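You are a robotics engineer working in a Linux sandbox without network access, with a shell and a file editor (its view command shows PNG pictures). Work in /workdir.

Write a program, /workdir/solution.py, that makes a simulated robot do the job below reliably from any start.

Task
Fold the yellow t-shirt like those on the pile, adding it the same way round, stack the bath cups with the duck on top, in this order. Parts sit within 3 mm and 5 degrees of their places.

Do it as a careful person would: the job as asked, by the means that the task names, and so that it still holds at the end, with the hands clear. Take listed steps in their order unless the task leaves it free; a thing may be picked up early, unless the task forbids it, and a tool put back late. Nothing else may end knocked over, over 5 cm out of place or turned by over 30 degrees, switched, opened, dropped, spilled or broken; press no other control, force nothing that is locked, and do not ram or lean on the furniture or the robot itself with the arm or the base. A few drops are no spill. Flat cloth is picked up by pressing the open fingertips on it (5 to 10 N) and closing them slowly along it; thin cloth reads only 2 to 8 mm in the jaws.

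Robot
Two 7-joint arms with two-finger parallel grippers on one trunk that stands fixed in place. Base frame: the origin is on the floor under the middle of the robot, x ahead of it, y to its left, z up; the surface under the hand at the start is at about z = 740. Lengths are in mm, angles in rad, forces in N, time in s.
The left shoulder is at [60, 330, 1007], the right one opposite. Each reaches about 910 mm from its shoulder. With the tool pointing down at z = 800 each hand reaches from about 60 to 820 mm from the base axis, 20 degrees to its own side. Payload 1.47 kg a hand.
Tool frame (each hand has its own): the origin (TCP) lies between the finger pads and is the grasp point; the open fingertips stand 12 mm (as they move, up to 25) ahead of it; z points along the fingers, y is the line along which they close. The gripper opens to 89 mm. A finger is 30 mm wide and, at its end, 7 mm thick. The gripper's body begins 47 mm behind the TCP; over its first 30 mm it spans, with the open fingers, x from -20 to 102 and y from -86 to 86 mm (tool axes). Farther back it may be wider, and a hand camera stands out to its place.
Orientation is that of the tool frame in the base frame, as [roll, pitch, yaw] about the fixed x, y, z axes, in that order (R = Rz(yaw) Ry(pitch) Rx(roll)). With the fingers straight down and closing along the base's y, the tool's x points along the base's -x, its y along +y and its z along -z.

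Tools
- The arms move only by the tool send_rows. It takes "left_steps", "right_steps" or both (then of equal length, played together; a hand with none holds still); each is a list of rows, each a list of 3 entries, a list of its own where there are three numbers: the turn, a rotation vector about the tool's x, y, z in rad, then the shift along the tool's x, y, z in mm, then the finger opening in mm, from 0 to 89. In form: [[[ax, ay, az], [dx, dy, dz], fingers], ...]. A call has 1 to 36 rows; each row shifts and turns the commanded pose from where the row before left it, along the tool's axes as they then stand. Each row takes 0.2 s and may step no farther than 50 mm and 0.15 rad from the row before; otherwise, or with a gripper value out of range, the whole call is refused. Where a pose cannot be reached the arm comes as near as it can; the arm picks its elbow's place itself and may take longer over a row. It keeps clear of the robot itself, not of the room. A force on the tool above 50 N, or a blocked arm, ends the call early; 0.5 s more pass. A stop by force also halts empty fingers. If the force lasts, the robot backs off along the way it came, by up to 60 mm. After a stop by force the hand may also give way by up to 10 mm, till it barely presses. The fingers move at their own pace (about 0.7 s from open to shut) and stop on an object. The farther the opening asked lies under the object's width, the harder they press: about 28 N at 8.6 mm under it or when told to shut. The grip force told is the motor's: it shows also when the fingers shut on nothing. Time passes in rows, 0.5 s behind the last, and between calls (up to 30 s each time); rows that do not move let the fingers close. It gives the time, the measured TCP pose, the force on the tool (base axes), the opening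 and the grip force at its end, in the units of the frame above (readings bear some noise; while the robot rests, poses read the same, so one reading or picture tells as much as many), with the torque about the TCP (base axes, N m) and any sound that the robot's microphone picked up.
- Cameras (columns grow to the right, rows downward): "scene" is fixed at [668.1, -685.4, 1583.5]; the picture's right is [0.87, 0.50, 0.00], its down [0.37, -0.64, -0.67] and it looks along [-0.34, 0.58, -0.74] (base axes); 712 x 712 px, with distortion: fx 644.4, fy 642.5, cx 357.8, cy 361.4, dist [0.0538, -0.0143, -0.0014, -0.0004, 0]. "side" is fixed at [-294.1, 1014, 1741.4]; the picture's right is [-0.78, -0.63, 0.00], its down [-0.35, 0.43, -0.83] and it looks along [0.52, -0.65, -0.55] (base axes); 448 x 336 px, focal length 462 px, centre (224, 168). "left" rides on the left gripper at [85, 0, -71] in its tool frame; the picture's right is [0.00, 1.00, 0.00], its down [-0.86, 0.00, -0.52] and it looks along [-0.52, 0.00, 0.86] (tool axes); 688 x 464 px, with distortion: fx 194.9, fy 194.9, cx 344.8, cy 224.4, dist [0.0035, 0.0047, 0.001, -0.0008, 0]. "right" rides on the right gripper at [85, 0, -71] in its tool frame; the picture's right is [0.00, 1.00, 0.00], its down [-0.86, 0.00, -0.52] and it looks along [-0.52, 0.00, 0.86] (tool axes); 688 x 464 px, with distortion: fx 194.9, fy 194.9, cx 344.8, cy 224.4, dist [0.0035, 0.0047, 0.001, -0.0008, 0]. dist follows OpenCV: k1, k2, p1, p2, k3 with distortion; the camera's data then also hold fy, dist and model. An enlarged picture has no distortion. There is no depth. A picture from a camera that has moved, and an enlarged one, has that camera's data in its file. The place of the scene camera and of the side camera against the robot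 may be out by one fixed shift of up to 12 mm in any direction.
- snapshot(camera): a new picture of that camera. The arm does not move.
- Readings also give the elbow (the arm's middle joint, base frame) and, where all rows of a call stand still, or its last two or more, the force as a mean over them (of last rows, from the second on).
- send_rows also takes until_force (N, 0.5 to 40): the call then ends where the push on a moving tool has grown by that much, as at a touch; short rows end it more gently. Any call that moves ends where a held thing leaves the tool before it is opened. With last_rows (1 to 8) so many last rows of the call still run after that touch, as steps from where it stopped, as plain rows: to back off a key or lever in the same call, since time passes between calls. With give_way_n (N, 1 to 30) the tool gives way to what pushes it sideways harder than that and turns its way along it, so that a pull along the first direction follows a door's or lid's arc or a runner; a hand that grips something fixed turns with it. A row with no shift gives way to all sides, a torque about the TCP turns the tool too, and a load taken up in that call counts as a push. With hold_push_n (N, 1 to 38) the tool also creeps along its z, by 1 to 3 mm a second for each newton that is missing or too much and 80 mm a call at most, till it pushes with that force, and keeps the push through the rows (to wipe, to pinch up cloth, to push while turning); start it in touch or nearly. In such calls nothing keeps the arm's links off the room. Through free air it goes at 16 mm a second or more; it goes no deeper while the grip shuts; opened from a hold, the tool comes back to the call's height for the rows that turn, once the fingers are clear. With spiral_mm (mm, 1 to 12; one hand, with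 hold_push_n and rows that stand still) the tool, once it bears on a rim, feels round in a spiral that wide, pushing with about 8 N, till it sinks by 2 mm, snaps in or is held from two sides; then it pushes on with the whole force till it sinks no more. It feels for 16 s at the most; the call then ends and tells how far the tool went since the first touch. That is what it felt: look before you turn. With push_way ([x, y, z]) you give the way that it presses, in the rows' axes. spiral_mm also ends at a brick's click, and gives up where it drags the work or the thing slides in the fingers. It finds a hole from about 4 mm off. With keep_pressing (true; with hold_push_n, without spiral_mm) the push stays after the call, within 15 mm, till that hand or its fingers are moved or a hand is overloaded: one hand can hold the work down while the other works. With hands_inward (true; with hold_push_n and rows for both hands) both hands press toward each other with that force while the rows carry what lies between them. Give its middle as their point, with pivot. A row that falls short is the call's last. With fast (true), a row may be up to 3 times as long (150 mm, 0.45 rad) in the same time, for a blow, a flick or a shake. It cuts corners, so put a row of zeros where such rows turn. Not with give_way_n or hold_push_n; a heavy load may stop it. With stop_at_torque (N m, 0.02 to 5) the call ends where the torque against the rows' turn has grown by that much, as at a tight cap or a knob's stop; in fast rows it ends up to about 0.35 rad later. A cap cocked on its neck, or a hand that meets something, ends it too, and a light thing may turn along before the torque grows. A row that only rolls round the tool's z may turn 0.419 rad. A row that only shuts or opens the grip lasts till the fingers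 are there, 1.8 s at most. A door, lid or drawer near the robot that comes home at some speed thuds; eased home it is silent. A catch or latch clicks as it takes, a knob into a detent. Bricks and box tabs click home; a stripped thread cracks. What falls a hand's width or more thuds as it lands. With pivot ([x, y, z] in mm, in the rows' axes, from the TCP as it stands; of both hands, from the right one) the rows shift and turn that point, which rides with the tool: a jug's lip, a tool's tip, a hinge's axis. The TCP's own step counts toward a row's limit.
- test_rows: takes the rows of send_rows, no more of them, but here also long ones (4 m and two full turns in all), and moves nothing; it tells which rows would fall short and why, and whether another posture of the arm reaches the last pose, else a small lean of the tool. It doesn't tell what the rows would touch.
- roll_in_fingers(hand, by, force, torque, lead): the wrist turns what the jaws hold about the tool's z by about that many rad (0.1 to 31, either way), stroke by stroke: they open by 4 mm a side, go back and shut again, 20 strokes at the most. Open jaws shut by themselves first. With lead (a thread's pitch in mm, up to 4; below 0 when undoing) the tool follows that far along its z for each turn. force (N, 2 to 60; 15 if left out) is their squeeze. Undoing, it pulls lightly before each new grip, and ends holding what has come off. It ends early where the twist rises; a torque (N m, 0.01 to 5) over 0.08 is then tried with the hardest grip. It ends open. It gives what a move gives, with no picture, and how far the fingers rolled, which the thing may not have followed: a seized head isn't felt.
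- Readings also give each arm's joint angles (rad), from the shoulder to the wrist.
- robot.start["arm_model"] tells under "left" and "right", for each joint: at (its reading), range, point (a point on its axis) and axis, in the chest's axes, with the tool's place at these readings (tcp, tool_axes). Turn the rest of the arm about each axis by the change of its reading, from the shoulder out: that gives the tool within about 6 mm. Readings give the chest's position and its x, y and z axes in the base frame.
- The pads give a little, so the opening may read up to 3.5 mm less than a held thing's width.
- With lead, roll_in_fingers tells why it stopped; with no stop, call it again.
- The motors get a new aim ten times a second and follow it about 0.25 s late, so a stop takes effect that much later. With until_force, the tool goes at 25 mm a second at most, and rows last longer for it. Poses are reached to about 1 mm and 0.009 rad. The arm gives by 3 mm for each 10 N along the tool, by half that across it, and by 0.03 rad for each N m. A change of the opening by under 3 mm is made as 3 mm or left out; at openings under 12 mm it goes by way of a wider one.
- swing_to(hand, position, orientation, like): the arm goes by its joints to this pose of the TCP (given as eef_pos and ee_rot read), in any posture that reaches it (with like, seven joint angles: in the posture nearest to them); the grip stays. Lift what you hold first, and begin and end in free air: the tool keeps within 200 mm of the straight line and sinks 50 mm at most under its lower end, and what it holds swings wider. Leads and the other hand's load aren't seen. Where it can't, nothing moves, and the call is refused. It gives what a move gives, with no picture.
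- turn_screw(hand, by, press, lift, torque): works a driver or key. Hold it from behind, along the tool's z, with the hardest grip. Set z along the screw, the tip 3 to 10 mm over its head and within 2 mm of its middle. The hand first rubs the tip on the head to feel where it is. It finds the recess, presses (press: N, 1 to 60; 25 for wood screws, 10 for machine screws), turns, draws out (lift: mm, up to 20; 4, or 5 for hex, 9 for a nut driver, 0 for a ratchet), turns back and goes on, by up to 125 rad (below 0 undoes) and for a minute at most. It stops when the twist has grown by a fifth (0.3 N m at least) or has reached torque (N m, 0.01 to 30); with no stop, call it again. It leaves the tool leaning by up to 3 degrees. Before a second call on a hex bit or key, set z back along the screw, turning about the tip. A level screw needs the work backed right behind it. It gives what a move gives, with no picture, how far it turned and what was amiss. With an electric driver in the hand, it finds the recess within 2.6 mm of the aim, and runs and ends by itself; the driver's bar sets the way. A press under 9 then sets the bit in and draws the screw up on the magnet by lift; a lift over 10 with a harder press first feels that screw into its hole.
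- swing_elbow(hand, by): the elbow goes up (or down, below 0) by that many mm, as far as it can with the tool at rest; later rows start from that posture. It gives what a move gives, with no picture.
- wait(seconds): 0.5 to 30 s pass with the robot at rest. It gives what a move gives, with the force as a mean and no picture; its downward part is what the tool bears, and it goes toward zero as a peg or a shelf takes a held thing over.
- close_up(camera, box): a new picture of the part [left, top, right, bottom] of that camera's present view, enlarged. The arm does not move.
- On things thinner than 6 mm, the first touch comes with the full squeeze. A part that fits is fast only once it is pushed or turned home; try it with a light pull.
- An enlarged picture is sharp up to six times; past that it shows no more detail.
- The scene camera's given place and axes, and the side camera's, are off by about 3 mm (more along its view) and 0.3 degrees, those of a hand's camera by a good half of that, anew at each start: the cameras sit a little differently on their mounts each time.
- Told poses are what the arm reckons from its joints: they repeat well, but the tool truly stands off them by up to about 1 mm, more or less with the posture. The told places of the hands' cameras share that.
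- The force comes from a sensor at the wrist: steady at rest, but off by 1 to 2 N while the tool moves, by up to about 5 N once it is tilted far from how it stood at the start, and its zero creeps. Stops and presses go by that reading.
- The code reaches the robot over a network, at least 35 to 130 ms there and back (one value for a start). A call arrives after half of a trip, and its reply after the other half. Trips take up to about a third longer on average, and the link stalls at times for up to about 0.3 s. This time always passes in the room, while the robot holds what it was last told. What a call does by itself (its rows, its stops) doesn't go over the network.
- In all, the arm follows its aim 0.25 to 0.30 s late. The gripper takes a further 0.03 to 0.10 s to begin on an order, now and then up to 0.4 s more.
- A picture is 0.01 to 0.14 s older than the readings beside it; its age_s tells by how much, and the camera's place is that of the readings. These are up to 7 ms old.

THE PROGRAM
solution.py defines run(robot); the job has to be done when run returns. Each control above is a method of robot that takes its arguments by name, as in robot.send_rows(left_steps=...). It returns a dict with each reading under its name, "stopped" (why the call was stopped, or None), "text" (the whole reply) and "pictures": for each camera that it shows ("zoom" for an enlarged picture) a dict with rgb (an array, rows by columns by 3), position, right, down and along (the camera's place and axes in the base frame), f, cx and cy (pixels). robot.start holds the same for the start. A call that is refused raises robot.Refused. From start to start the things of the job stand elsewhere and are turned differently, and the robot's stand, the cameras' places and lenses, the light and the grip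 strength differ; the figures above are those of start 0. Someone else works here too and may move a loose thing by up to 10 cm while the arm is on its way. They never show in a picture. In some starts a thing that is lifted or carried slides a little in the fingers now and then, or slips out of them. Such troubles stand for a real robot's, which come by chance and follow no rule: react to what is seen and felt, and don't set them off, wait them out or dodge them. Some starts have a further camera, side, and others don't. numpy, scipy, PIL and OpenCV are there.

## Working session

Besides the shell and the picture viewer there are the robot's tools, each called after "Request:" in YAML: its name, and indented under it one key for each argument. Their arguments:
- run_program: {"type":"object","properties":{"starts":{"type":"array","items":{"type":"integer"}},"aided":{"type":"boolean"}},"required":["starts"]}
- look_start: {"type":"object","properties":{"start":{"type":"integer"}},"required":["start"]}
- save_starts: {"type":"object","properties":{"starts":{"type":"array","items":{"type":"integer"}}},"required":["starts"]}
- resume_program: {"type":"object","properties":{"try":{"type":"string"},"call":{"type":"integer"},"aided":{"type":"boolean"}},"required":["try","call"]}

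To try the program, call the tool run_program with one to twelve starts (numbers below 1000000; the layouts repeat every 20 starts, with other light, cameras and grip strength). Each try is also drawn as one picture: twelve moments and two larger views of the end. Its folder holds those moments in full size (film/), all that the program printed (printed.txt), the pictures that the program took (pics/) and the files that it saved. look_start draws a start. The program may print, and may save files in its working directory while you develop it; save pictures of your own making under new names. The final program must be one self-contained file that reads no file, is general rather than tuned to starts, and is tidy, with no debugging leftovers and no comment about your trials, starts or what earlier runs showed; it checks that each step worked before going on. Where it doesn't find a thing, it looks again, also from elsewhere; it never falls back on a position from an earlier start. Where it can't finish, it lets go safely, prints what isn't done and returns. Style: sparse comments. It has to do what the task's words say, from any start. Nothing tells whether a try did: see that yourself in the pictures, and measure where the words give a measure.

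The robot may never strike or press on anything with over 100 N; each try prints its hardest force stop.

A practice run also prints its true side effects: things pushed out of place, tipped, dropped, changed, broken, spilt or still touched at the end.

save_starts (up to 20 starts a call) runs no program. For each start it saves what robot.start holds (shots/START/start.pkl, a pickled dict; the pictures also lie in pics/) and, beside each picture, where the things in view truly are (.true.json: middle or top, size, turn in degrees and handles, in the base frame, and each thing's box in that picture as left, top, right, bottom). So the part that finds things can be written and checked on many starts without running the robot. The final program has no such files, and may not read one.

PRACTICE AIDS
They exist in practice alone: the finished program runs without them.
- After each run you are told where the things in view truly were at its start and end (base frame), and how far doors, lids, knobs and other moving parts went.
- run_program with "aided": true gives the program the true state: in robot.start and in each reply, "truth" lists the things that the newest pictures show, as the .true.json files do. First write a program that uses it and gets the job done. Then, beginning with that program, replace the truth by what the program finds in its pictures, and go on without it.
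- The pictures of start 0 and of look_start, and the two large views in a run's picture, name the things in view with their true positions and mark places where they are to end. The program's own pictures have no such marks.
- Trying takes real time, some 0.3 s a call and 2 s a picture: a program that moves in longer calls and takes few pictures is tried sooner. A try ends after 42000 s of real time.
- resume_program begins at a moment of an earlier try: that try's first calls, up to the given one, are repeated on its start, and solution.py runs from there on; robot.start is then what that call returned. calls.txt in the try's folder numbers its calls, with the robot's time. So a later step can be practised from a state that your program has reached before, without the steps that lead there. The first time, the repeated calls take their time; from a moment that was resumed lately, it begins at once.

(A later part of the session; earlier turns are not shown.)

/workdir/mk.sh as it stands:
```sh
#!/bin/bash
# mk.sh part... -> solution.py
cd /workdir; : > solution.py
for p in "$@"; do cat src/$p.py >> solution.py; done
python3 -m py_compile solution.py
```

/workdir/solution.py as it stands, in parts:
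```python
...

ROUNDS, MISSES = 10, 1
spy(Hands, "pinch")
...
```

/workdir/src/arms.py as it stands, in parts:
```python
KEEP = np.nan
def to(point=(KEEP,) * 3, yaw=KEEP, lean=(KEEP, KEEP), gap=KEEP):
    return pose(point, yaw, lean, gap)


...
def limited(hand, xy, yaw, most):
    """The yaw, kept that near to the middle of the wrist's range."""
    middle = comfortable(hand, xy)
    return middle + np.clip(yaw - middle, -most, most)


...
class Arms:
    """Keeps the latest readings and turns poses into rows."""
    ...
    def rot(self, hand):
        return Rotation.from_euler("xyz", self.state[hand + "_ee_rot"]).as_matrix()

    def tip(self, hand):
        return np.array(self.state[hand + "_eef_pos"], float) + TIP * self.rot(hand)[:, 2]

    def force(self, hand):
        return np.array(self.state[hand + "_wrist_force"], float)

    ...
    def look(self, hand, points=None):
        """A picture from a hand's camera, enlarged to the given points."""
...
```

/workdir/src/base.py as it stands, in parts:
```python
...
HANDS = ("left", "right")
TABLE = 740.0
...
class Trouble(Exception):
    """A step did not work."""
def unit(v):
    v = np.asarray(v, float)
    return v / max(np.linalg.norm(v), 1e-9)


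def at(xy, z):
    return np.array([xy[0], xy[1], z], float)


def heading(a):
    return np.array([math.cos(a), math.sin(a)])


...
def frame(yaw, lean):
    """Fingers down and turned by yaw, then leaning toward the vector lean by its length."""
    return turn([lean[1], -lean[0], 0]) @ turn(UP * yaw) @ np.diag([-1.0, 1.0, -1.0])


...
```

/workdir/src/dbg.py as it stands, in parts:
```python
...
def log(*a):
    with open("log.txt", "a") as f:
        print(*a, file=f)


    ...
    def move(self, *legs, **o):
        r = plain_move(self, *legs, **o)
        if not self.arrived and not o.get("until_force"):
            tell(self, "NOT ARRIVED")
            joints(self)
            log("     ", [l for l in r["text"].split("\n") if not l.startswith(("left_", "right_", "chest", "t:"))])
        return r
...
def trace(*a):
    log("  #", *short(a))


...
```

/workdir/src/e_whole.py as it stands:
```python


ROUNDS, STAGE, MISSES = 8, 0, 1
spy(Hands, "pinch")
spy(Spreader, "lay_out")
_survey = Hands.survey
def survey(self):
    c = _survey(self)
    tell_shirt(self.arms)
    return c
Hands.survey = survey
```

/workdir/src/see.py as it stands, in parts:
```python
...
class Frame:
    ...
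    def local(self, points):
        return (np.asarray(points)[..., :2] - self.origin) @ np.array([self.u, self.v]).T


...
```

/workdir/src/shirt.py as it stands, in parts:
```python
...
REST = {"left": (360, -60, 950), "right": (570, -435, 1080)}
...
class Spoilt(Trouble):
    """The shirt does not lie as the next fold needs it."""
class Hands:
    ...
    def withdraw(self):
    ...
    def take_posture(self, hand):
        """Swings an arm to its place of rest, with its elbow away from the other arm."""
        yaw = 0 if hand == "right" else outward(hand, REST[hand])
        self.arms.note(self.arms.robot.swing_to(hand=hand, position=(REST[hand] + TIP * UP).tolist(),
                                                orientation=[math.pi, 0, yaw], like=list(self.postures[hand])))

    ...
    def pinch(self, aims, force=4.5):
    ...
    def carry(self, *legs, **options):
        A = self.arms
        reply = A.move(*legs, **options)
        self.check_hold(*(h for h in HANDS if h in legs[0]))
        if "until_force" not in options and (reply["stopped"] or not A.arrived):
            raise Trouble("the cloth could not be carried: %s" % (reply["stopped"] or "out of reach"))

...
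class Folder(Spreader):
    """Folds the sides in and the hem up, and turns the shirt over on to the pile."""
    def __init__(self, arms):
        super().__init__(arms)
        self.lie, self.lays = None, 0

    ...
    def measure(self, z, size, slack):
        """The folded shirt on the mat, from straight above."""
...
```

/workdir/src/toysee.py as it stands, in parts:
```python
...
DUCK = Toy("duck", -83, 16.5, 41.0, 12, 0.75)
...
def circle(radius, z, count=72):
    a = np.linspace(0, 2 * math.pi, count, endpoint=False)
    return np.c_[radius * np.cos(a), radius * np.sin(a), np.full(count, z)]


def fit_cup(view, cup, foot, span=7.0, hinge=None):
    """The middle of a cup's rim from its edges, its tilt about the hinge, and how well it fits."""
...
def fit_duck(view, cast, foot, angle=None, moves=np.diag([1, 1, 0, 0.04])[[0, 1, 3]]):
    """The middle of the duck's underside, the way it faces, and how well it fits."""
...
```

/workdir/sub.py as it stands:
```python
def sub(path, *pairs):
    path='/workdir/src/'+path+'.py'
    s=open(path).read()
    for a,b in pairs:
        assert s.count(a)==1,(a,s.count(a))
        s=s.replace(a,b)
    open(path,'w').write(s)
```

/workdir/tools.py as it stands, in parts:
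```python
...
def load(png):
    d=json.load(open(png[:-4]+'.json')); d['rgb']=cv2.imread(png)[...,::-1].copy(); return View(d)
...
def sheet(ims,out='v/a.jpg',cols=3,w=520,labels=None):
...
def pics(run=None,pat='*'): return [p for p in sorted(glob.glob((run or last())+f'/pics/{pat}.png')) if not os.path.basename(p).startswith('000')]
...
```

View /workdir/v/a.jpg

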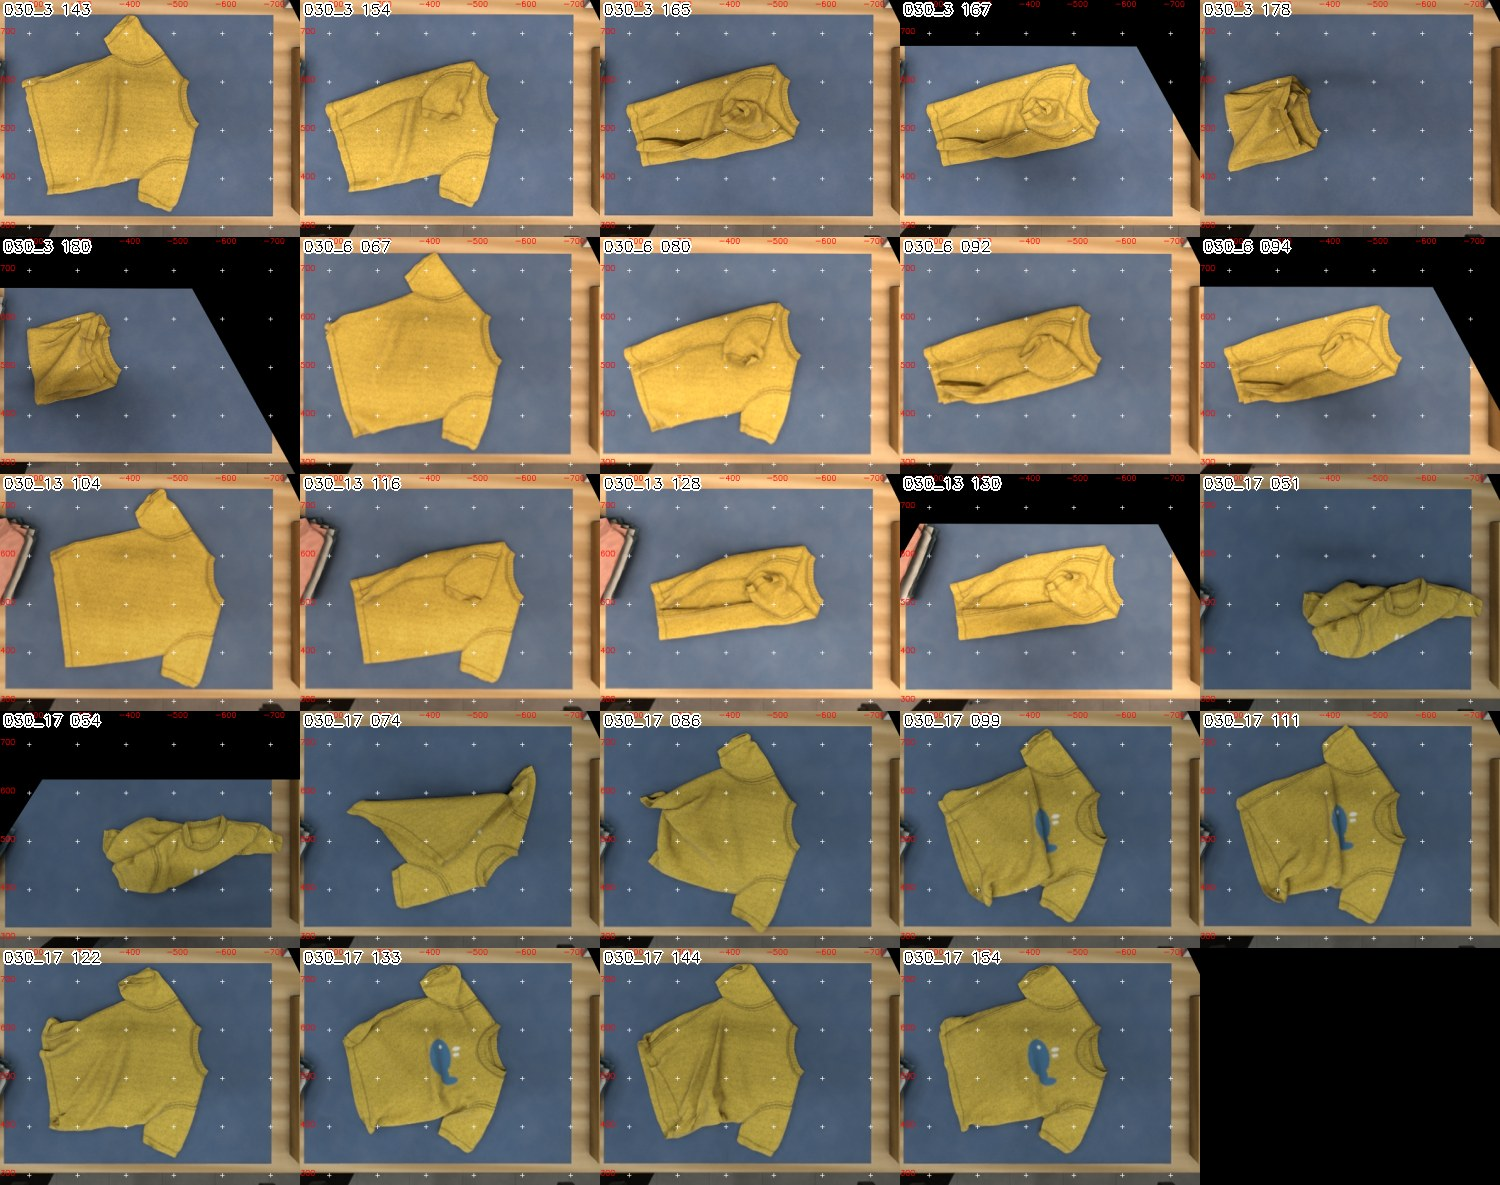

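```bash
cd /workdir && grep -B2 -A0 "trouble the .* cup" runs/030_start2/log.txt runs/030_start1/log.txt | cut -c1-170; for d in runs/030_*; do grep "measure" $d/log.txt | grep cup | awk '{print $NF}' | sort -n | head -3 | tr '\n' ' '; echo; done; cat src/toysee.py; python3 - <<'EOF'
import re,glob,numpy as np,math
for s in (0,1,2,4,5,7,8,10):
    L=open(f'/workdir/runs/030_start{s}/log.txt').read()
    print(s,re.findall(r'pinch L.*?o(\S+) .*?o(\S+) ',L)[-2:], re.findall(r'# outline .*\] (\[\[.*)',L)[-1][:32])
EOF
```

```text
runs/030_start2/log.txt-  # grasp [15, 15, [365, 195, 748, 2.6, -0.0, 0.0, 74]]
runs/030_start2/log.txt-  # measure orange cup False ['373.6', '189.2', '726.7'] 0.0 1.26
runs/030_start2/log.txt:  # trouble the orange cup is not as expected
--
runs/030_start2/log.txt-  # measure blue cup False ['386.5', '113.8', '743.8'] 0.0 2.55
runs/030_start2/log.txt-  # measure teal cup False ['503.0', '132.5', '835.0'] 0.0 1.15
runs/030_start2/log.txt:  # trouble the teal cup is not as expected
--
runs/030_start2/log.txt-  # measure blue cup False ['389.4', '112.6', '743.9'] 0.0 2.52
runs/030_start2/log.txt-  # measure teal cup False ['502.5', '133.0', '835.1'] 0.0 1.16
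runs/030_start2/log.txt:  # trouble the teal cup is not as expected
--
runs/030_start2/log.txt-  # grasp [17, 15, [373, 107, 748, 4.4, -0.0, -0.0, 56]]
runs/030_start2/log.txt-  # measure blue cup False ['384.4', '109.5', '734.4'] 0.0 1.19
runs/030_start2/log.txt:  # trouble the blue cup is not as expected
--
runs/030_start2/log.txt-  # grasp [18, 15, [372, 107, 748, 4.52, -0.03, -0.15, 56]]
runs/030_start2/log.txt-  # measure blue cup False ['386.7', '113.6', '744.1'] 0.0 1.26
runs/030_start2/log.txt:  # trouble the blue cup is not as expected
--
runs/030_start1/log.txt-  # grasp [4.43, 7.43, [772, 14, 748, 2.35, 0.21, -0.21, 68]]
runs/030_start1/log.txt-  # measure green cup False ['755.9', '15.0', '747.3'] 0.0 1.13
runs/030_start1/log.txt:  # trouble the green cup is not as expected

1.13 2.3 2.33 
2.26 2.28 2.36 


1.15 1.16 1.19 

2.33 2.34 2.41 
2.15 2.18 2.2 

2.27 2.28 2.29 



class Toy:
    def __init__(self, name, hue, radius, height=33.0, spread=20, least=0.3):
        self.name, self.radius, self.height = name, radius, height
        self.hue, self.spread, self.least = math.radians(hue), math.radians(spread), least


CUPS = [Toy("red cup", -11, 32, least=0.5), Toy("orange cup", -55, 29, spread=15, least=0.62), Toy("green cup", -128, 26),
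        Toy("teal cup", 187, 23), Toy("blue cup", 126, 20), Toy("purple cup", 48, 17)]
DUCK = Toy("duck", -83, 16.5, 41.0, 12, 0.75)
DUCK_PARTS = [((0, 0, 9.75), (21.5, 16.5, 12)), ((8, 0, 29.5), (10.25,) * 3), ((-18.75, 0, 20.75), (6.5, 5.25, 4))]
PITCH = 30.0
WOOD = np.array([0.21, -0.33])


def chroma(view):
    log = np.log(cv2.GaussianBlur(view.rgb.astype(np.float32), (0, 0), 1.0) + 4)
    return log[..., ::2] - log[..., 1:2]


def coloured(view, toy, cast):
    c = chroma(view) - cast
    return (abs(wrap(np.arctan2(c[..., 1], c[..., 0]) - toy.hue)) < toy.spread) & (np.linalg.norm(c, axis=-1) > toy.least)


def silhouette(view, *solids):
    drawn = np.zeros(view.rgb.shape[:2], np.uint8)
    for points in solids:
        cv2.fillConvexPoly(drawn, cv2.convexHull(np.rint(view.pixels(points) * 16).astype(np.int32)), 1, shift=4)
    return drawn > 0


def climb(score, p, moves, sizes):
    """Steps along the moves for as long as the score rises."""
    p = np.array(p, float)
    best = score(p)
    for size in sizes:
        for _ in range(10):
            before = best
            for move in np.vstack([moves, -moves]) * size:
                value = score(p + move)
                if value > best:
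                    p, best = p + move, value
            if best == before:
                break
    return best, p


def circle(radius, z, count=72):
    a = np.linspace(0, 2 * math.pi, count, endpoint=False)
    return np.c_[radius * np.cos(a), radius * np.sin(a), np.full(count, z)]


def fit_cup(view, cup, foot, span=7.0, hinge=None):
    """The middle of a cup's rim from its edges, its tilt about the hinge, and how well it fits."""
    r, eye = cup.radius, view.origin - foot
    rings = [circle(r, 0), circle(r, 29.6), circle(r - 5.4, 30), circle(r - 6.6, 33)]
    rings[0] = rings[0][rings[0] @ eye > r * (r + 12)]
    rings[2:] = [ring[ring @ (eye * (1, 1, 0)) > r * (r - 55)] for ring in rings[2:]]
    points = np.vstack(rings)
    normals = points * (1, 1, 0) / np.linalg.norm(points[:, :2], axis=1, keepdims=True)
    ray = unit(eye - PITCH * UP)
    side = unit(np.cross(ray, view.axes[1]))
    moves = np.c_[np.array([side, np.cross(ray, side), 3 * ray]), np.zeros(3)]
    tone, scale = np.sqrt(view.rgb.astype(np.float32)), view.K[0, 0] / np.linalg.norm(eye)

    def scorer(width):
        image = cv2.GaussianBlur(tone, (0, 0), max(0.9, 0.7 * width * scale))
        pairs = np.array([points + width * normals, points - width * normals]) - 20 * UP

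        def score(p):
            tilted = pairs if hinge is None else pairs @ turn(hinge * p[3]).T
            outer, inner = view.sample(tilted + 20 * UP + p[:3], image)
            return np.sqrt(np.linalg.norm(outer - inner, axis=-1) + 0.05).mean()
        return score

    coarse, fine, steps = scorer(0.6), scorer(0.25), np.arange(-span, span + 0.1, 0.8)
    grid = [np.r_[foot, 0] + (i, j, k) @ moves for i in (steps if hinge is None else (-1.6, 0, 1.6)) for j in steps
            for k in ((0,) if hinge is None else (-2, -1, 0, 1, 2, 3))]
    if hinge is not None:
        moves = np.vstack([moves, [0, 0, 0, 0.04]])
    starts = sorted(grid, key=coarse)[-6:]
    best, p = max((climb(fine, climb(coarse, s, moves, (0.6, 0.3))[1], moves, (0.3, 0.15, 0.06)) for s in starts), key=lambda f: f[0])
    beside = np.mean([fine(p + 2.5 * m) for m in (*moves[:2], *-moves[:2])])
    middle = p[:3] + 20 * UP
    return middle - 20 * (UP if hinge is None else turn(hinge * p[3]) @ UP), p[3], best / beside


def duck_solids(foot, angle):
    ball = np.vstack([circle(math.cos(a), math.sin(a), 20) for a in np.linspace(-1.3, 1.3, 9)])
    return [foot + (middle + ball * radii) @ turn(UP * angle).T for middle, radii in DUCK_PARTS]


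def fit_duck(view, cast, foot, angle=None, moves=np.diag([1, 1, 0, 0.04])[[0, 1, 3]]):
    """The middle of the duck's underside, the way it faces, and how well it fits."""
    seen = coloured(view, DUCK, cast) & silhouette(view, circle(45, 0) + foot, circle(45, 45) + foot)
    clear = seen | (view.rgb.max(-1) > 0.4 * np.median(view.rgb[seen][:, 0] if seen.any() else 0))

    def score(p):
        drawn = silhouette(view, *duck_solids(p[:3], p[3])) & clear
        return np.count_nonzero(drawn & seen) / max(np.count_nonzero(drawn | seen), 1)

    angles = np.arange(0, 2 * math.pi, math.pi / 4) if angle is None else [angle]
    rough = max((climb(score, [*foot, a], moves, (6, 3)) for a in angles), key=lambda f: f[0])[1]
    best, p = climb(score, rough, moves, (2, 1, 0.4, 0.2))
    return p[:3], p[3], best
0 [('1.9', '2.3'), ('6.8', '7.2')] [[-19, 30], [25, 26], [-18, 96],
1 [('2.3', '3.2'), ('7.5', '6.4')] [[-11, 8.67], [13, 3.5], [-31, 9
2 [('3.1', '2.8'), ('6.6', '6.6')] [[-12, -1.46], [41, 15], [-4.2, 
4 [('2.4', '2.0'), ('2.4', '6.8')] [[-30, 9.14], [55, 22], [-16, 10
5 [('2.3', '2.1'), ('6.5', '6.8')] [[-43, 4.38], [25, 45], [-16, 97
7 [('2.0', '2.0'), ('6.0', '8.4')] [[-20, 14], [31, 27], [-10, 87],
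8 [('2.4', '2.4'), ('6.6', '6.6')] [[-24, 19], [7.66, 21], [-30, 91
10 [('2.3', '3.6'), ('8.8', '6.5')] [[-7.54, 8.44], [45, 12], [-10, 
```

```bash
cd /workdir && grep -nE "measure|survey|trouble" runs/030_start2/log.txt | cut -c1-100 | head -48 | awk -F'# ' '{print NR": "$2}' | cut -c1-70 | grep -nE "1\.[0-9]+$|survey" | cut -c1-60; python3 - <<'EOF'
import sys; sys.path.insert(0,'/workdir')
from tools import *
ps=[p for p in pics('/workdir/runs/030_start2','*zoom') if int(os.path.basename(p)[:3])>202]
L=[l for l in open('/workdir/runs/030_start2/log.txt') if '# measure' in l or '# survey' in l]
print(len(ps),len(L))
bad=[i for i,l in enumerate(L) if 'measure' in l and 'cup' in l and float(l.split()[-1])<1.8]
sel=[]
for i in bad: sel+=[i]
sel+=[bad[1]-1, bad[0]+2, [i for i,l in enumerate(L) if 'measure teal cup False' in l][-1]]
sheet([load(ps[i]).rgb for i in sel],cols=4,w=380,labels=[os.path.basename(ps[i])[:3]+L[i][11:24]+L[i].split()[-1] for i in sel])
EOF
```

```text
1:1: survey {'red cup': [501, 128], 'orange cup': [365, 195]
2:2: measure orange cup False ['373.6', '189.2', '726.7'] 0.
4:4: survey {'red cup': [501, 127], 'orange cup': [417, 162]
9:9: survey {'orange cup': [504, 131], 'green cup': [716, 12
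14:14: survey {'green cup': [502, 135], 'teal cup': [585, 11
19:19: survey {'teal cup': [504, 148], 'blue cup': [380, 108
21:21: measure teal cup False ['503.0', '132.5', '835.0'] 0.
23:23: survey {'teal cup': [504, 148], 'blue cup': [383, 107
25:25: measure teal cup False ['502.5', '133.0', '835.1'] 0.
27:27: survey {'teal cup': [496, 126], 'blue cup': [373, 107
28:28: measure blue cup False ['384.4', '109.5', '734.4'] 0.
30:30: survey {'teal cup': [496, 126], 'blue cup': [372, 107
31:31: measure blue cup False ['386.7', '113.6', '744.1'] 0.
33:33: survey {'teal cup': [498, 132], 'blue cup': [384, 118
38:38: survey {'purple cup': [753, 239], 'duck': [573, 236]}
39:39: survey {'purple cup': [753, 239], 'duck': [573, 236],
44:44: survey {'duck': [573, 235]}
45:45: survey {'duck': [573, 235], 'purple cup': [503, 128]}
45 45
```

View /workdir/v/a.jpg

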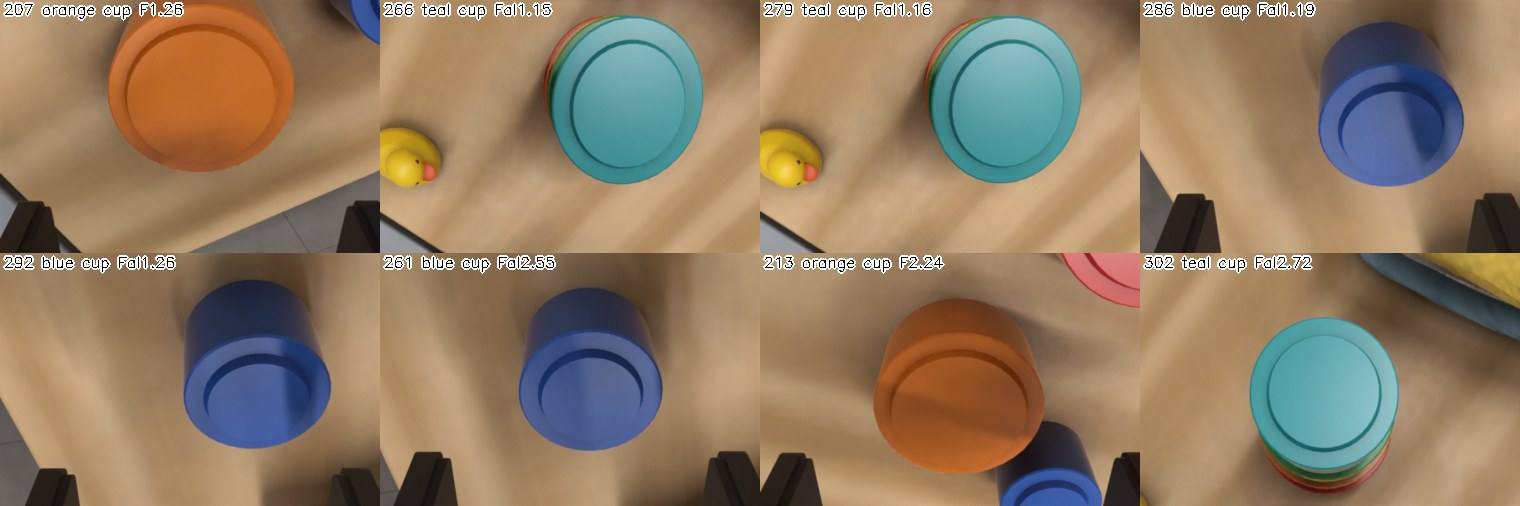

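```bash
cd /workdir && cat > /tmp/p.py <<'EOF'
from sub import sub
sub('toys',
('''        view = A.look("left", np.vstack([circle(toy.radius + 14, z) + foot for z in (-5, toy.height + 3)]))
        R = A.rot("left")
        if toy is DUCK:
            free = np.diag([1, 1, 1, 0.04])[[0, 1, 2, 3] if held else [0, 1, 3]]
            foot, angle, match = fit_duck(view, self.cast, foot, None, free)
            good = match > 0.72
        else:
            foot, angle, match = fit_cup(view, toy, foot, 10 if held else span, R[:, 1] if held else None)
            good = match > 1.8
        trace("measure", toy.name, held, foot.round(1).astype(str), angle, match)
        if not good:
            raise Trouble("the %s is not as expected" % toy.name)
        return foot, angle
''','''        for wider in (0, 13):
            view = A.look("left", np.vstack([circle(toy.radius + 14 + wider, z) + foot for z in (-5, toy.height + 3)]))
            if toy is DUCK:
                free = np.diag([1, 1, 1, 0.04])[[0, 1, 2, 3] if held else [0, 1, 3]]
                found, angle, match = fit_duck(view, self.cast, foot, None, free)
            else:
                found, angle, match = fit_cup(view, toy, foot, (10 if held else span) + wider, A.rot("left")[:, 1] if held else None)
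            trace("measure", toy.name, held, found.round(1).astype(str), angle, match)
            if match > (0.72 if toy is DUCK else 1.8):
                return found, angle
        raise Trouble("the %s is not as expected" % toy.name)
'''),
('np.linalg.norm(seen - self.tower) > 12','np.linalg.norm(seen - self.tower) > 24'))
sub('shirt',
('''        return {"left": to(at(middle - 61 * u, z), limited("left", middle, yaw, 2.5), 0.42 * u, gap),
                "right": to(at(middle + 61 * u, z), limited("right", middle + 61 * u, yaw, 2.5), -0.2 * u, gap)}
''','''        aside, more = self.half * u, (61 - self.half) * 0.01
        return {"left": to(at(middle - aside, z), limited("left", middle, yaw, 2.5), (0.42 + more) * u, gap),
                "right": to(at(middle + aside, z), limited("right", middle + aside, yaw, 2.5), -(0.2 + more) * u, gap)}
'''))
EOF
python3 /tmp/p.py; cp src/e.py src/e_whole.py; cat > src/e.py <<'EOF'


def run(robot):
    A = Arms(robot)
    f = Folder(A)
    f.take_posture("right")
    f.withdraw()
    def pair(middle, angle, half, l, r, gap):
        u, yaw = heading(angle - math.pi / 2), angle + math.pi / 2
        return {"left": to(at(middle - half * u, 930), limited("left", middle, yaw, 2.5), l * u, gap),
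                "right": to(at(middle + half * u, 930), limited("right", middle + half * u, yaw, 2.5), -r * u, gap)}
    for middle, angle in (((480, -230), 1.83), ((560, -60), 0.0), ((600, -60), -0.68)):
        middle = np.array(middle, float)
        for l, r, gap in ((0.42, 0.2, 30), (0.42, 0.2, 0), (0.5, 0.3, 30), (0.42, 0.35, 30), (0.58, 0.2, 30), (0.3, 0.3, 30), (0.6, 0.4, 30), (0.5, 0.3, 46)):
            A.move(pair(middle, angle, 80, l, r, gap))
            r1 = A.move(pair(middle, angle, 25, l, r, gap), speed=4)
            log("R", angle, l, r, gap, round(np.linalg.norm(A.tip("left") - A.tip("right")) / 2, 1), A.force("left"))
            A.move({h: to(A.tip(h) + at(s * 40 * heading(angle - math.pi / 2), 0)) for h, s in zip(HANDS, (-1, 1))})
EOF
./mk.sh base arms see toysee dbg shirt toys main e; sed -i 's/^        self.lie, self.lays = None, 0/        self.lie, self.lays, self.half = None, 0, 61/' src/shirt.py
```

```text
(no output)
```

Request:
run_program:
  starts: [1]
  aided: true

```text
start 1: the program ran to its end; ended at 155 s after 74 calls; force stops 0; side effects: none; picture: runs/031_start1/film.png
truly, at the start (base frame, mm): yellow t-shirt middle [412.0, -392.0, 773.0], its own corners (two of the hem, then the upper outer ends) [[467.0, -362.0, 742.0], [420.0, -375.0, 742.0], [335.0, -342.0, 744.0], [445.0, -494.0, 741.0]], the middle of its top edge [334.0, -435.0, 750.0], 24% lying open; orange bath cup middle [372.0, 194.0, 756.0], turned 104.0 degrees; green bath cup middle [765.0, 19.0, 756.0], turned 73.0 degrees; teal bath cup middle [551.0, 220.0, 756.0], turned 121.0 degrees; blue bath cup middle [417.0, 119.0, 756.0], turned 86.0 degrees; purple bath cup middle [690.0, 151.0, 756.0], turned 95.0 degrees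; toy duck middle [459.0, 225.0, 760.0], turned -58.0 degrees; red bath cup middle [500.0, 130.0, 756.0], turned 90.0 degrees; folded pink t-shirt middle [585.0, -51.0, 790.0], turned -88.0 degrees; folded cream t-shirt middle [589.0, -56.0, 770.0], turned -87.0 degrees; folded blue t-shirt middle [594.0, -52.0, 750.0], turned -89.0 degrees
truly, at the end (base frame, mm): yellow t-shirt middle [412.0, -392.0, 773.0], its own corners (two of the hem, then the upper outer ends) [[467.0, -362.0, 742.0], [420.0, -375.0, 742.0], [335.0, -342.0, 744.0], [445.0, -494.0, 741.0]], the middle of its top edge [334.0, -435.0, 750.0], 24% lying open; orange bath cup middle [372.0, 194.0, 756.0], turned 104.0 degrees; green bath cup middle [765.0, 19.0, 756.0], turned 73.0 degrees; teal bath cup middle [551.0, 220.0, 756.0], turned 121.0 degrees; blue bath cup middle [417.0, 119.0, 756.0], turned 86.0 degrees; purple bath cup middle [690.0, 151.0, 756.0], turned 95.0 degrees; toy duck middle [459.0, 225.0, 760.0], turned -58.0 degrees; folded pink t-shirt middle [585.0, -51.0, 790.0], turned -88.0 degrees; folded cream t-shirt middle [589.0, -56.0, 770.0], turned -87.0 degrees; folded blue t-shirt middle [594.0, -52.0, 750.0], turned -89.0 degrees; red bath cup middle [500.0, 130.0, 756.0], turned 90.0 degrees; hand towel middle [932.0, -105.0, 965.0], its own corners [[937.0, -246.0, 828.0], [944.0, 35.0, 835.0], [924.0, 27.0, 853.0], [924.0, -244.0, 859.0]], 8% lying open
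```

```bash
cd /workdir && grep "^R" runs/031_start1/log.txt; grep -c "would meet" runs/031_start1/log.txt; grep -E "^      \[" runs/031_start1/log.txt | grep -v "would meet" | cut -c1-200 | head -5
```

```text
R 1.83 0.42 0.2 30 34.6 [-23.5   0.2  -0.2]
R 1.83 0.42 0.2 0 34.9 [-22.5  -0.7  -0.3]
R 1.83 0.5 0.3 30 27.4 [-6.4  0.1 -0.1]
R 1.83 0.42 0.35 30 29.2 [-10.9  -0.6  -0.6]
R 1.83 0.58 0.2 30 28.0 [-8.7  0.5 -0.2]
R 1.83 0.3 0.3 30 36.3 [-25.9  -1.2  -1. ]
R 1.83 0.6 0.4 30 25.5 [-0.6  0.9 -0.6]
R 1.83 0.5 0.3 46 27.9 [-9.  -0.5 -1.3]
R 0.0 0.42 0.2 30 35.4 [ 0.4 18.6 -1.3]
R 0.0 0.42 0.2 0 36.0 [ 0.7 19.6 -0.6]
R 0.0 0.5 0.3 30 28.4 [ 1.2  5.4 -0.1]
R 0.0 0.42 0.35 30 30.2 [ 1.8  9.3 -0.3]
R 0.0 0.58 0.2 30 28.1 [ 1.7  7.1 -0.8]
R 0.0 0.3 0.3 30 37.8 [-0.8 22.8 -1.4]
R 0.0 0.6 0.4 30 25.2 [1.3 0.4 0.7]
R 0.0 0.5 0.3 46 28.2 [ 2.1  6.  -0.1]
R -0.68 0.42 0.2 30 35.7 [16.3 16.2 -2.3]
R -0.68 0.42 0.2 0 36.0 [17.4 16.2 -2.1]
R -0.68 0.5 0.3 30 29.1 [7.8 6.5 0.1]
R -0.68 0.42 0.35 30 31.0 [ 9.7  8.7 -0.6]
R -0.68 0.58 0.2 30 29.1 [ 7.3  6.8 -0.2]
R -0.68 0.3 0.3 30 37.9 [20.4 18.4 -4.3]
R -0.68 0.6 0.4 30 25.3 [ 1.1 -0.2  0.5]
R -0.68 0.5 0.3 46 28.6 [6.3 6.7 0.1]
0
      ["left joints allow a turn about the tool's z of: [4.712, -1.745]", "right joints allow a turn about the tool's z of: [2.967, -3.84]"]
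      ["left joints allow a turn about the tool's z of: [4.712, -1.745]", "right joints allow a turn about the tool's z of: [2.793, -3.84]"]
      ["left joints allow a turn about the tool's z of: [4.712, -1.745]", "right joints allow a turn about the tool's z of: [2.967, -3.84]"]
      ["left joints allow a turn about the tool's z of: [4.712, -1.92]", "right joints allow a turn about the tool's z of: [2.793, -3.84]"]
      ["left joints allow a turn about the tool's z of: [4.712, -1.92]", "right joints allow a turn about the tool's z of: [2.967, -3.665]"]
```

```bash
cd /workdir; cat > /tmp/p.py <<'EOF'
from sub import sub
sub('shirt',
('''    def withdraw(self):
        A = self.arms
        up = {h: to(at(A.tip(h), max(A.tip(h)[2], 880))) for h in HANDS}
        A.move(up, {"left"''','''    def withdraw(self):
        A = self.arms
        A.move(A.raised(880), {"left"'''),
('''        A.move({h: to(at(A.tip(h), max(A.tip(h)[2], 920))) for h in HANDS})
''','''        A.move(A.raised(920))
'''),
('''    def pair(self, middle, z, angle, gap=KEEP):''','''    def pair(self, middle, z, angle, stagger=0, gap=KEEP):'''),
('''        aside, more = self.half * u, (61 - self.half) * 0.01
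''','''        aside = self.half * u + stagger * heading(angle)
'''),
('(0.42 + more) * u','0.42 * u'),('-(0.2 + more) * u','-0.2 * u'),
('''            raise Spoilt("a fold has gone wrong")
        return box
''','''            raise Spoilt("a fold has gone wrong")
        return cloth, box

    def pinch_end(self, cloth, box, inset, gap):
        """Takes the end away from the collar in both hands; returns the point between them and their stagger."""
        edge = box.frame.local(cloth.edge)
        sides = np.percentile(edge[abs(edge[:, 1] - box.size[1] / 2 + 30) < 8, 0], (5, 95))
        self.half = np.clip(np.ptp(sides) / 2 - 21, 48, 59)
        ends = [edge[abs(edge[:, 0] - sides.mean() - s * self.half) < 12, 1].max() for s in (-1, 1)]
        middle, stagger = box.frame(sides.mean(), np.mean(ends) - inset), np.clip((ends[1] - ends[0]) / 2, -9, 9)
        trace("end", sides, self.half, ends, box.size[1] / 2)
        self.pinch(self.pair(middle, TABLE, box.angle, stagger, gap), 5)
        return middle, stagger
'''),
('box = self.measure(TABLE + 8, (161, 345), (22, 22))','cloth, box = self.measure(TABLE + 8, (161, 345), (20, 22))'),
('F(-61, drag + 35)','F(-55, drag + 25)'),
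('''        self.pinch(self.pair(F(0, length - 11), TABLE, angle, 30))
        self.carry(*(self.pair(F(0, v), TABLE + z, angle) for v, z in ((length - 9, 50), (length + 10, 110), (267 + drag, 155))))
''','''        hem, stagger = self.pinch_end(cloth, box, 11, 30)
        self.carry(self.pair(hem, TABLE + 50, angle, stagger), self.pair(F(0, length + 10), TABLE + 110, angle, stagger),
                   self.pair(F(0, 267 + drag), TABLE + 155, angle, stagger))
'''),
('''        self.carry(*(self.pair(F(aside, collar + v), TABLE + z, angle) for v, z in ((171, 150), (111, 125), (70, 95), (38, 58))))
''','''        self.carry(*(self.pair(F(aside, collar + v), TABLE + z, angle, share * stagger)
                     for v, z, share in ((171, 150, 0), (111, 125, -0.5), (62, 97, -1), (25, 58, -1))))
'''),
('collar + 28), TABLE + 130, angle)','collar + 15), TABLE + 130, angle, -stagger)'),
('''        box = self.measure(TABLE + 15, (160, 178), (26, 28))
        A, P = self.arms, self.pile.frame
        fold = box.size[1] / 2 - 14
        self.pinch(self.pair(box.frame(0, fold), TABLE, box.angle, 46), 5)
''','''        cloth, box = self.measure(TABLE + 15, (160, 174), (21, 20))
        A, P = self.arms, self.pile.frame
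        fold, _ = self.pinch_end(cloth, box, 13, 46)
'''),
('self.pair(box.frame(0, fold - v), TABLE + z, box.angle)','self.pair(fold - v * box.frame.v, TABLE + z, box.angle)'),
('start, end = box.frame(0, fold - 110), P(0, -105)','start, end = fold - 110 * box.frame.v, P(0, -105)'),
('((72, 98), 15) if side > 0 else ((75, 90), 19)','((84, 100), 15) if side > 0 else ((84, 92), 19)'),
('- (P.local(box.middle)[0], low[1])','- (P.local(box.middle)[0], low[1] - 5)'),
('abs(motif).max() > 14 + lenience','abs(motif).max() > 15 + lenience'),
('lenience = min(rounds, 6)','lenience = min(rounds, 4)'),
('''        last, failed, missed, relaid = None, [], [], 0''','''        last, failed, missed, relaid, stuck = None, [], [], 0, 0'''),
('''            relaid += bool(lie and lie.flat)
''','''            relaid, stuck = (relaid + 1, stuck + 1) if lie and lie.flat else (relaid, 0)
'''),
('''                if pairs:
                    last = "hang"''','''                if pairs and stuck < (5 if cloth.area < 87000 else 8):
                    last = "hang"'''),
)
sub('arms',('''    def go(self, hand,''','''    def raised(self, z):
        """A leg that lifts both hands to at least that height, and parts them if they are close."""
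        span = (self.tip("left") - self.tip("right"))[:2]
        away = unit(span) * max(0, 190 - np.linalg.norm(span)) / 2
        return {h: to(at(self.tip(h)[:2] + s * away, max(self.tip(h)[2], z))) for h, s in zip(HANDS, (1, -1))}

    def go(self, hand,'''))
sub('main',('''    arms.move({h: to(at(arms.tip(h), max(arms.tip(h)[2], 1040)), lean=(0, 0)) for h in HANDS})
    arms.move({"left": to((360, 260, 1060)), "right": to(REST["right"])})
''','''    arms.move(arms.raised(1040))
    arms.move({"left": to((360, 260, 1060), lean=(0, 0)), "right": to(REST["right"], lean=(0, 0))})
'''))
EOF
python3 /tmp/p.py; cp src/e_whole.py src/e.py; sed -i 's/ROUNDS, MISSES = 10, 1/ROUNDS, MISSES = 12, 1/' src/e.py; cat > digest.sh <<'EOF'
#!/bin/bash
cd /workdir; for d in runs/$1_*; do echo "== ${d#runs/} $(tail -1 $d/calls.txt | cut -d' ' -f2)s"; grep -E "#|NOT ARR|STOP" $d/log.txt | grep -vE "measure|# survey|grasp|seat|# off|outline|far end|stretched|drift|# side" | sed -E 's/  # //; s/, / /g; s/ f\[[^]]*\]//g; s/^spread ([0-9.]+) (None|\[[^]]*\]) ([0-9]+)[0-9]{3} (.)[a-z]+.*/\3\4/; s/^flat\? ([0-9.]+) .* ([0-9]+)[0-9]{3}$/?\2/; s/^box \[[^]]*\]/box/; s/ False$//' | cut -c1-120 | tr '\n' '|'; echo; done
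EOF
./mk.sh base arms see toysee dbg shirt toys main f e
```

```text
(no output)
```

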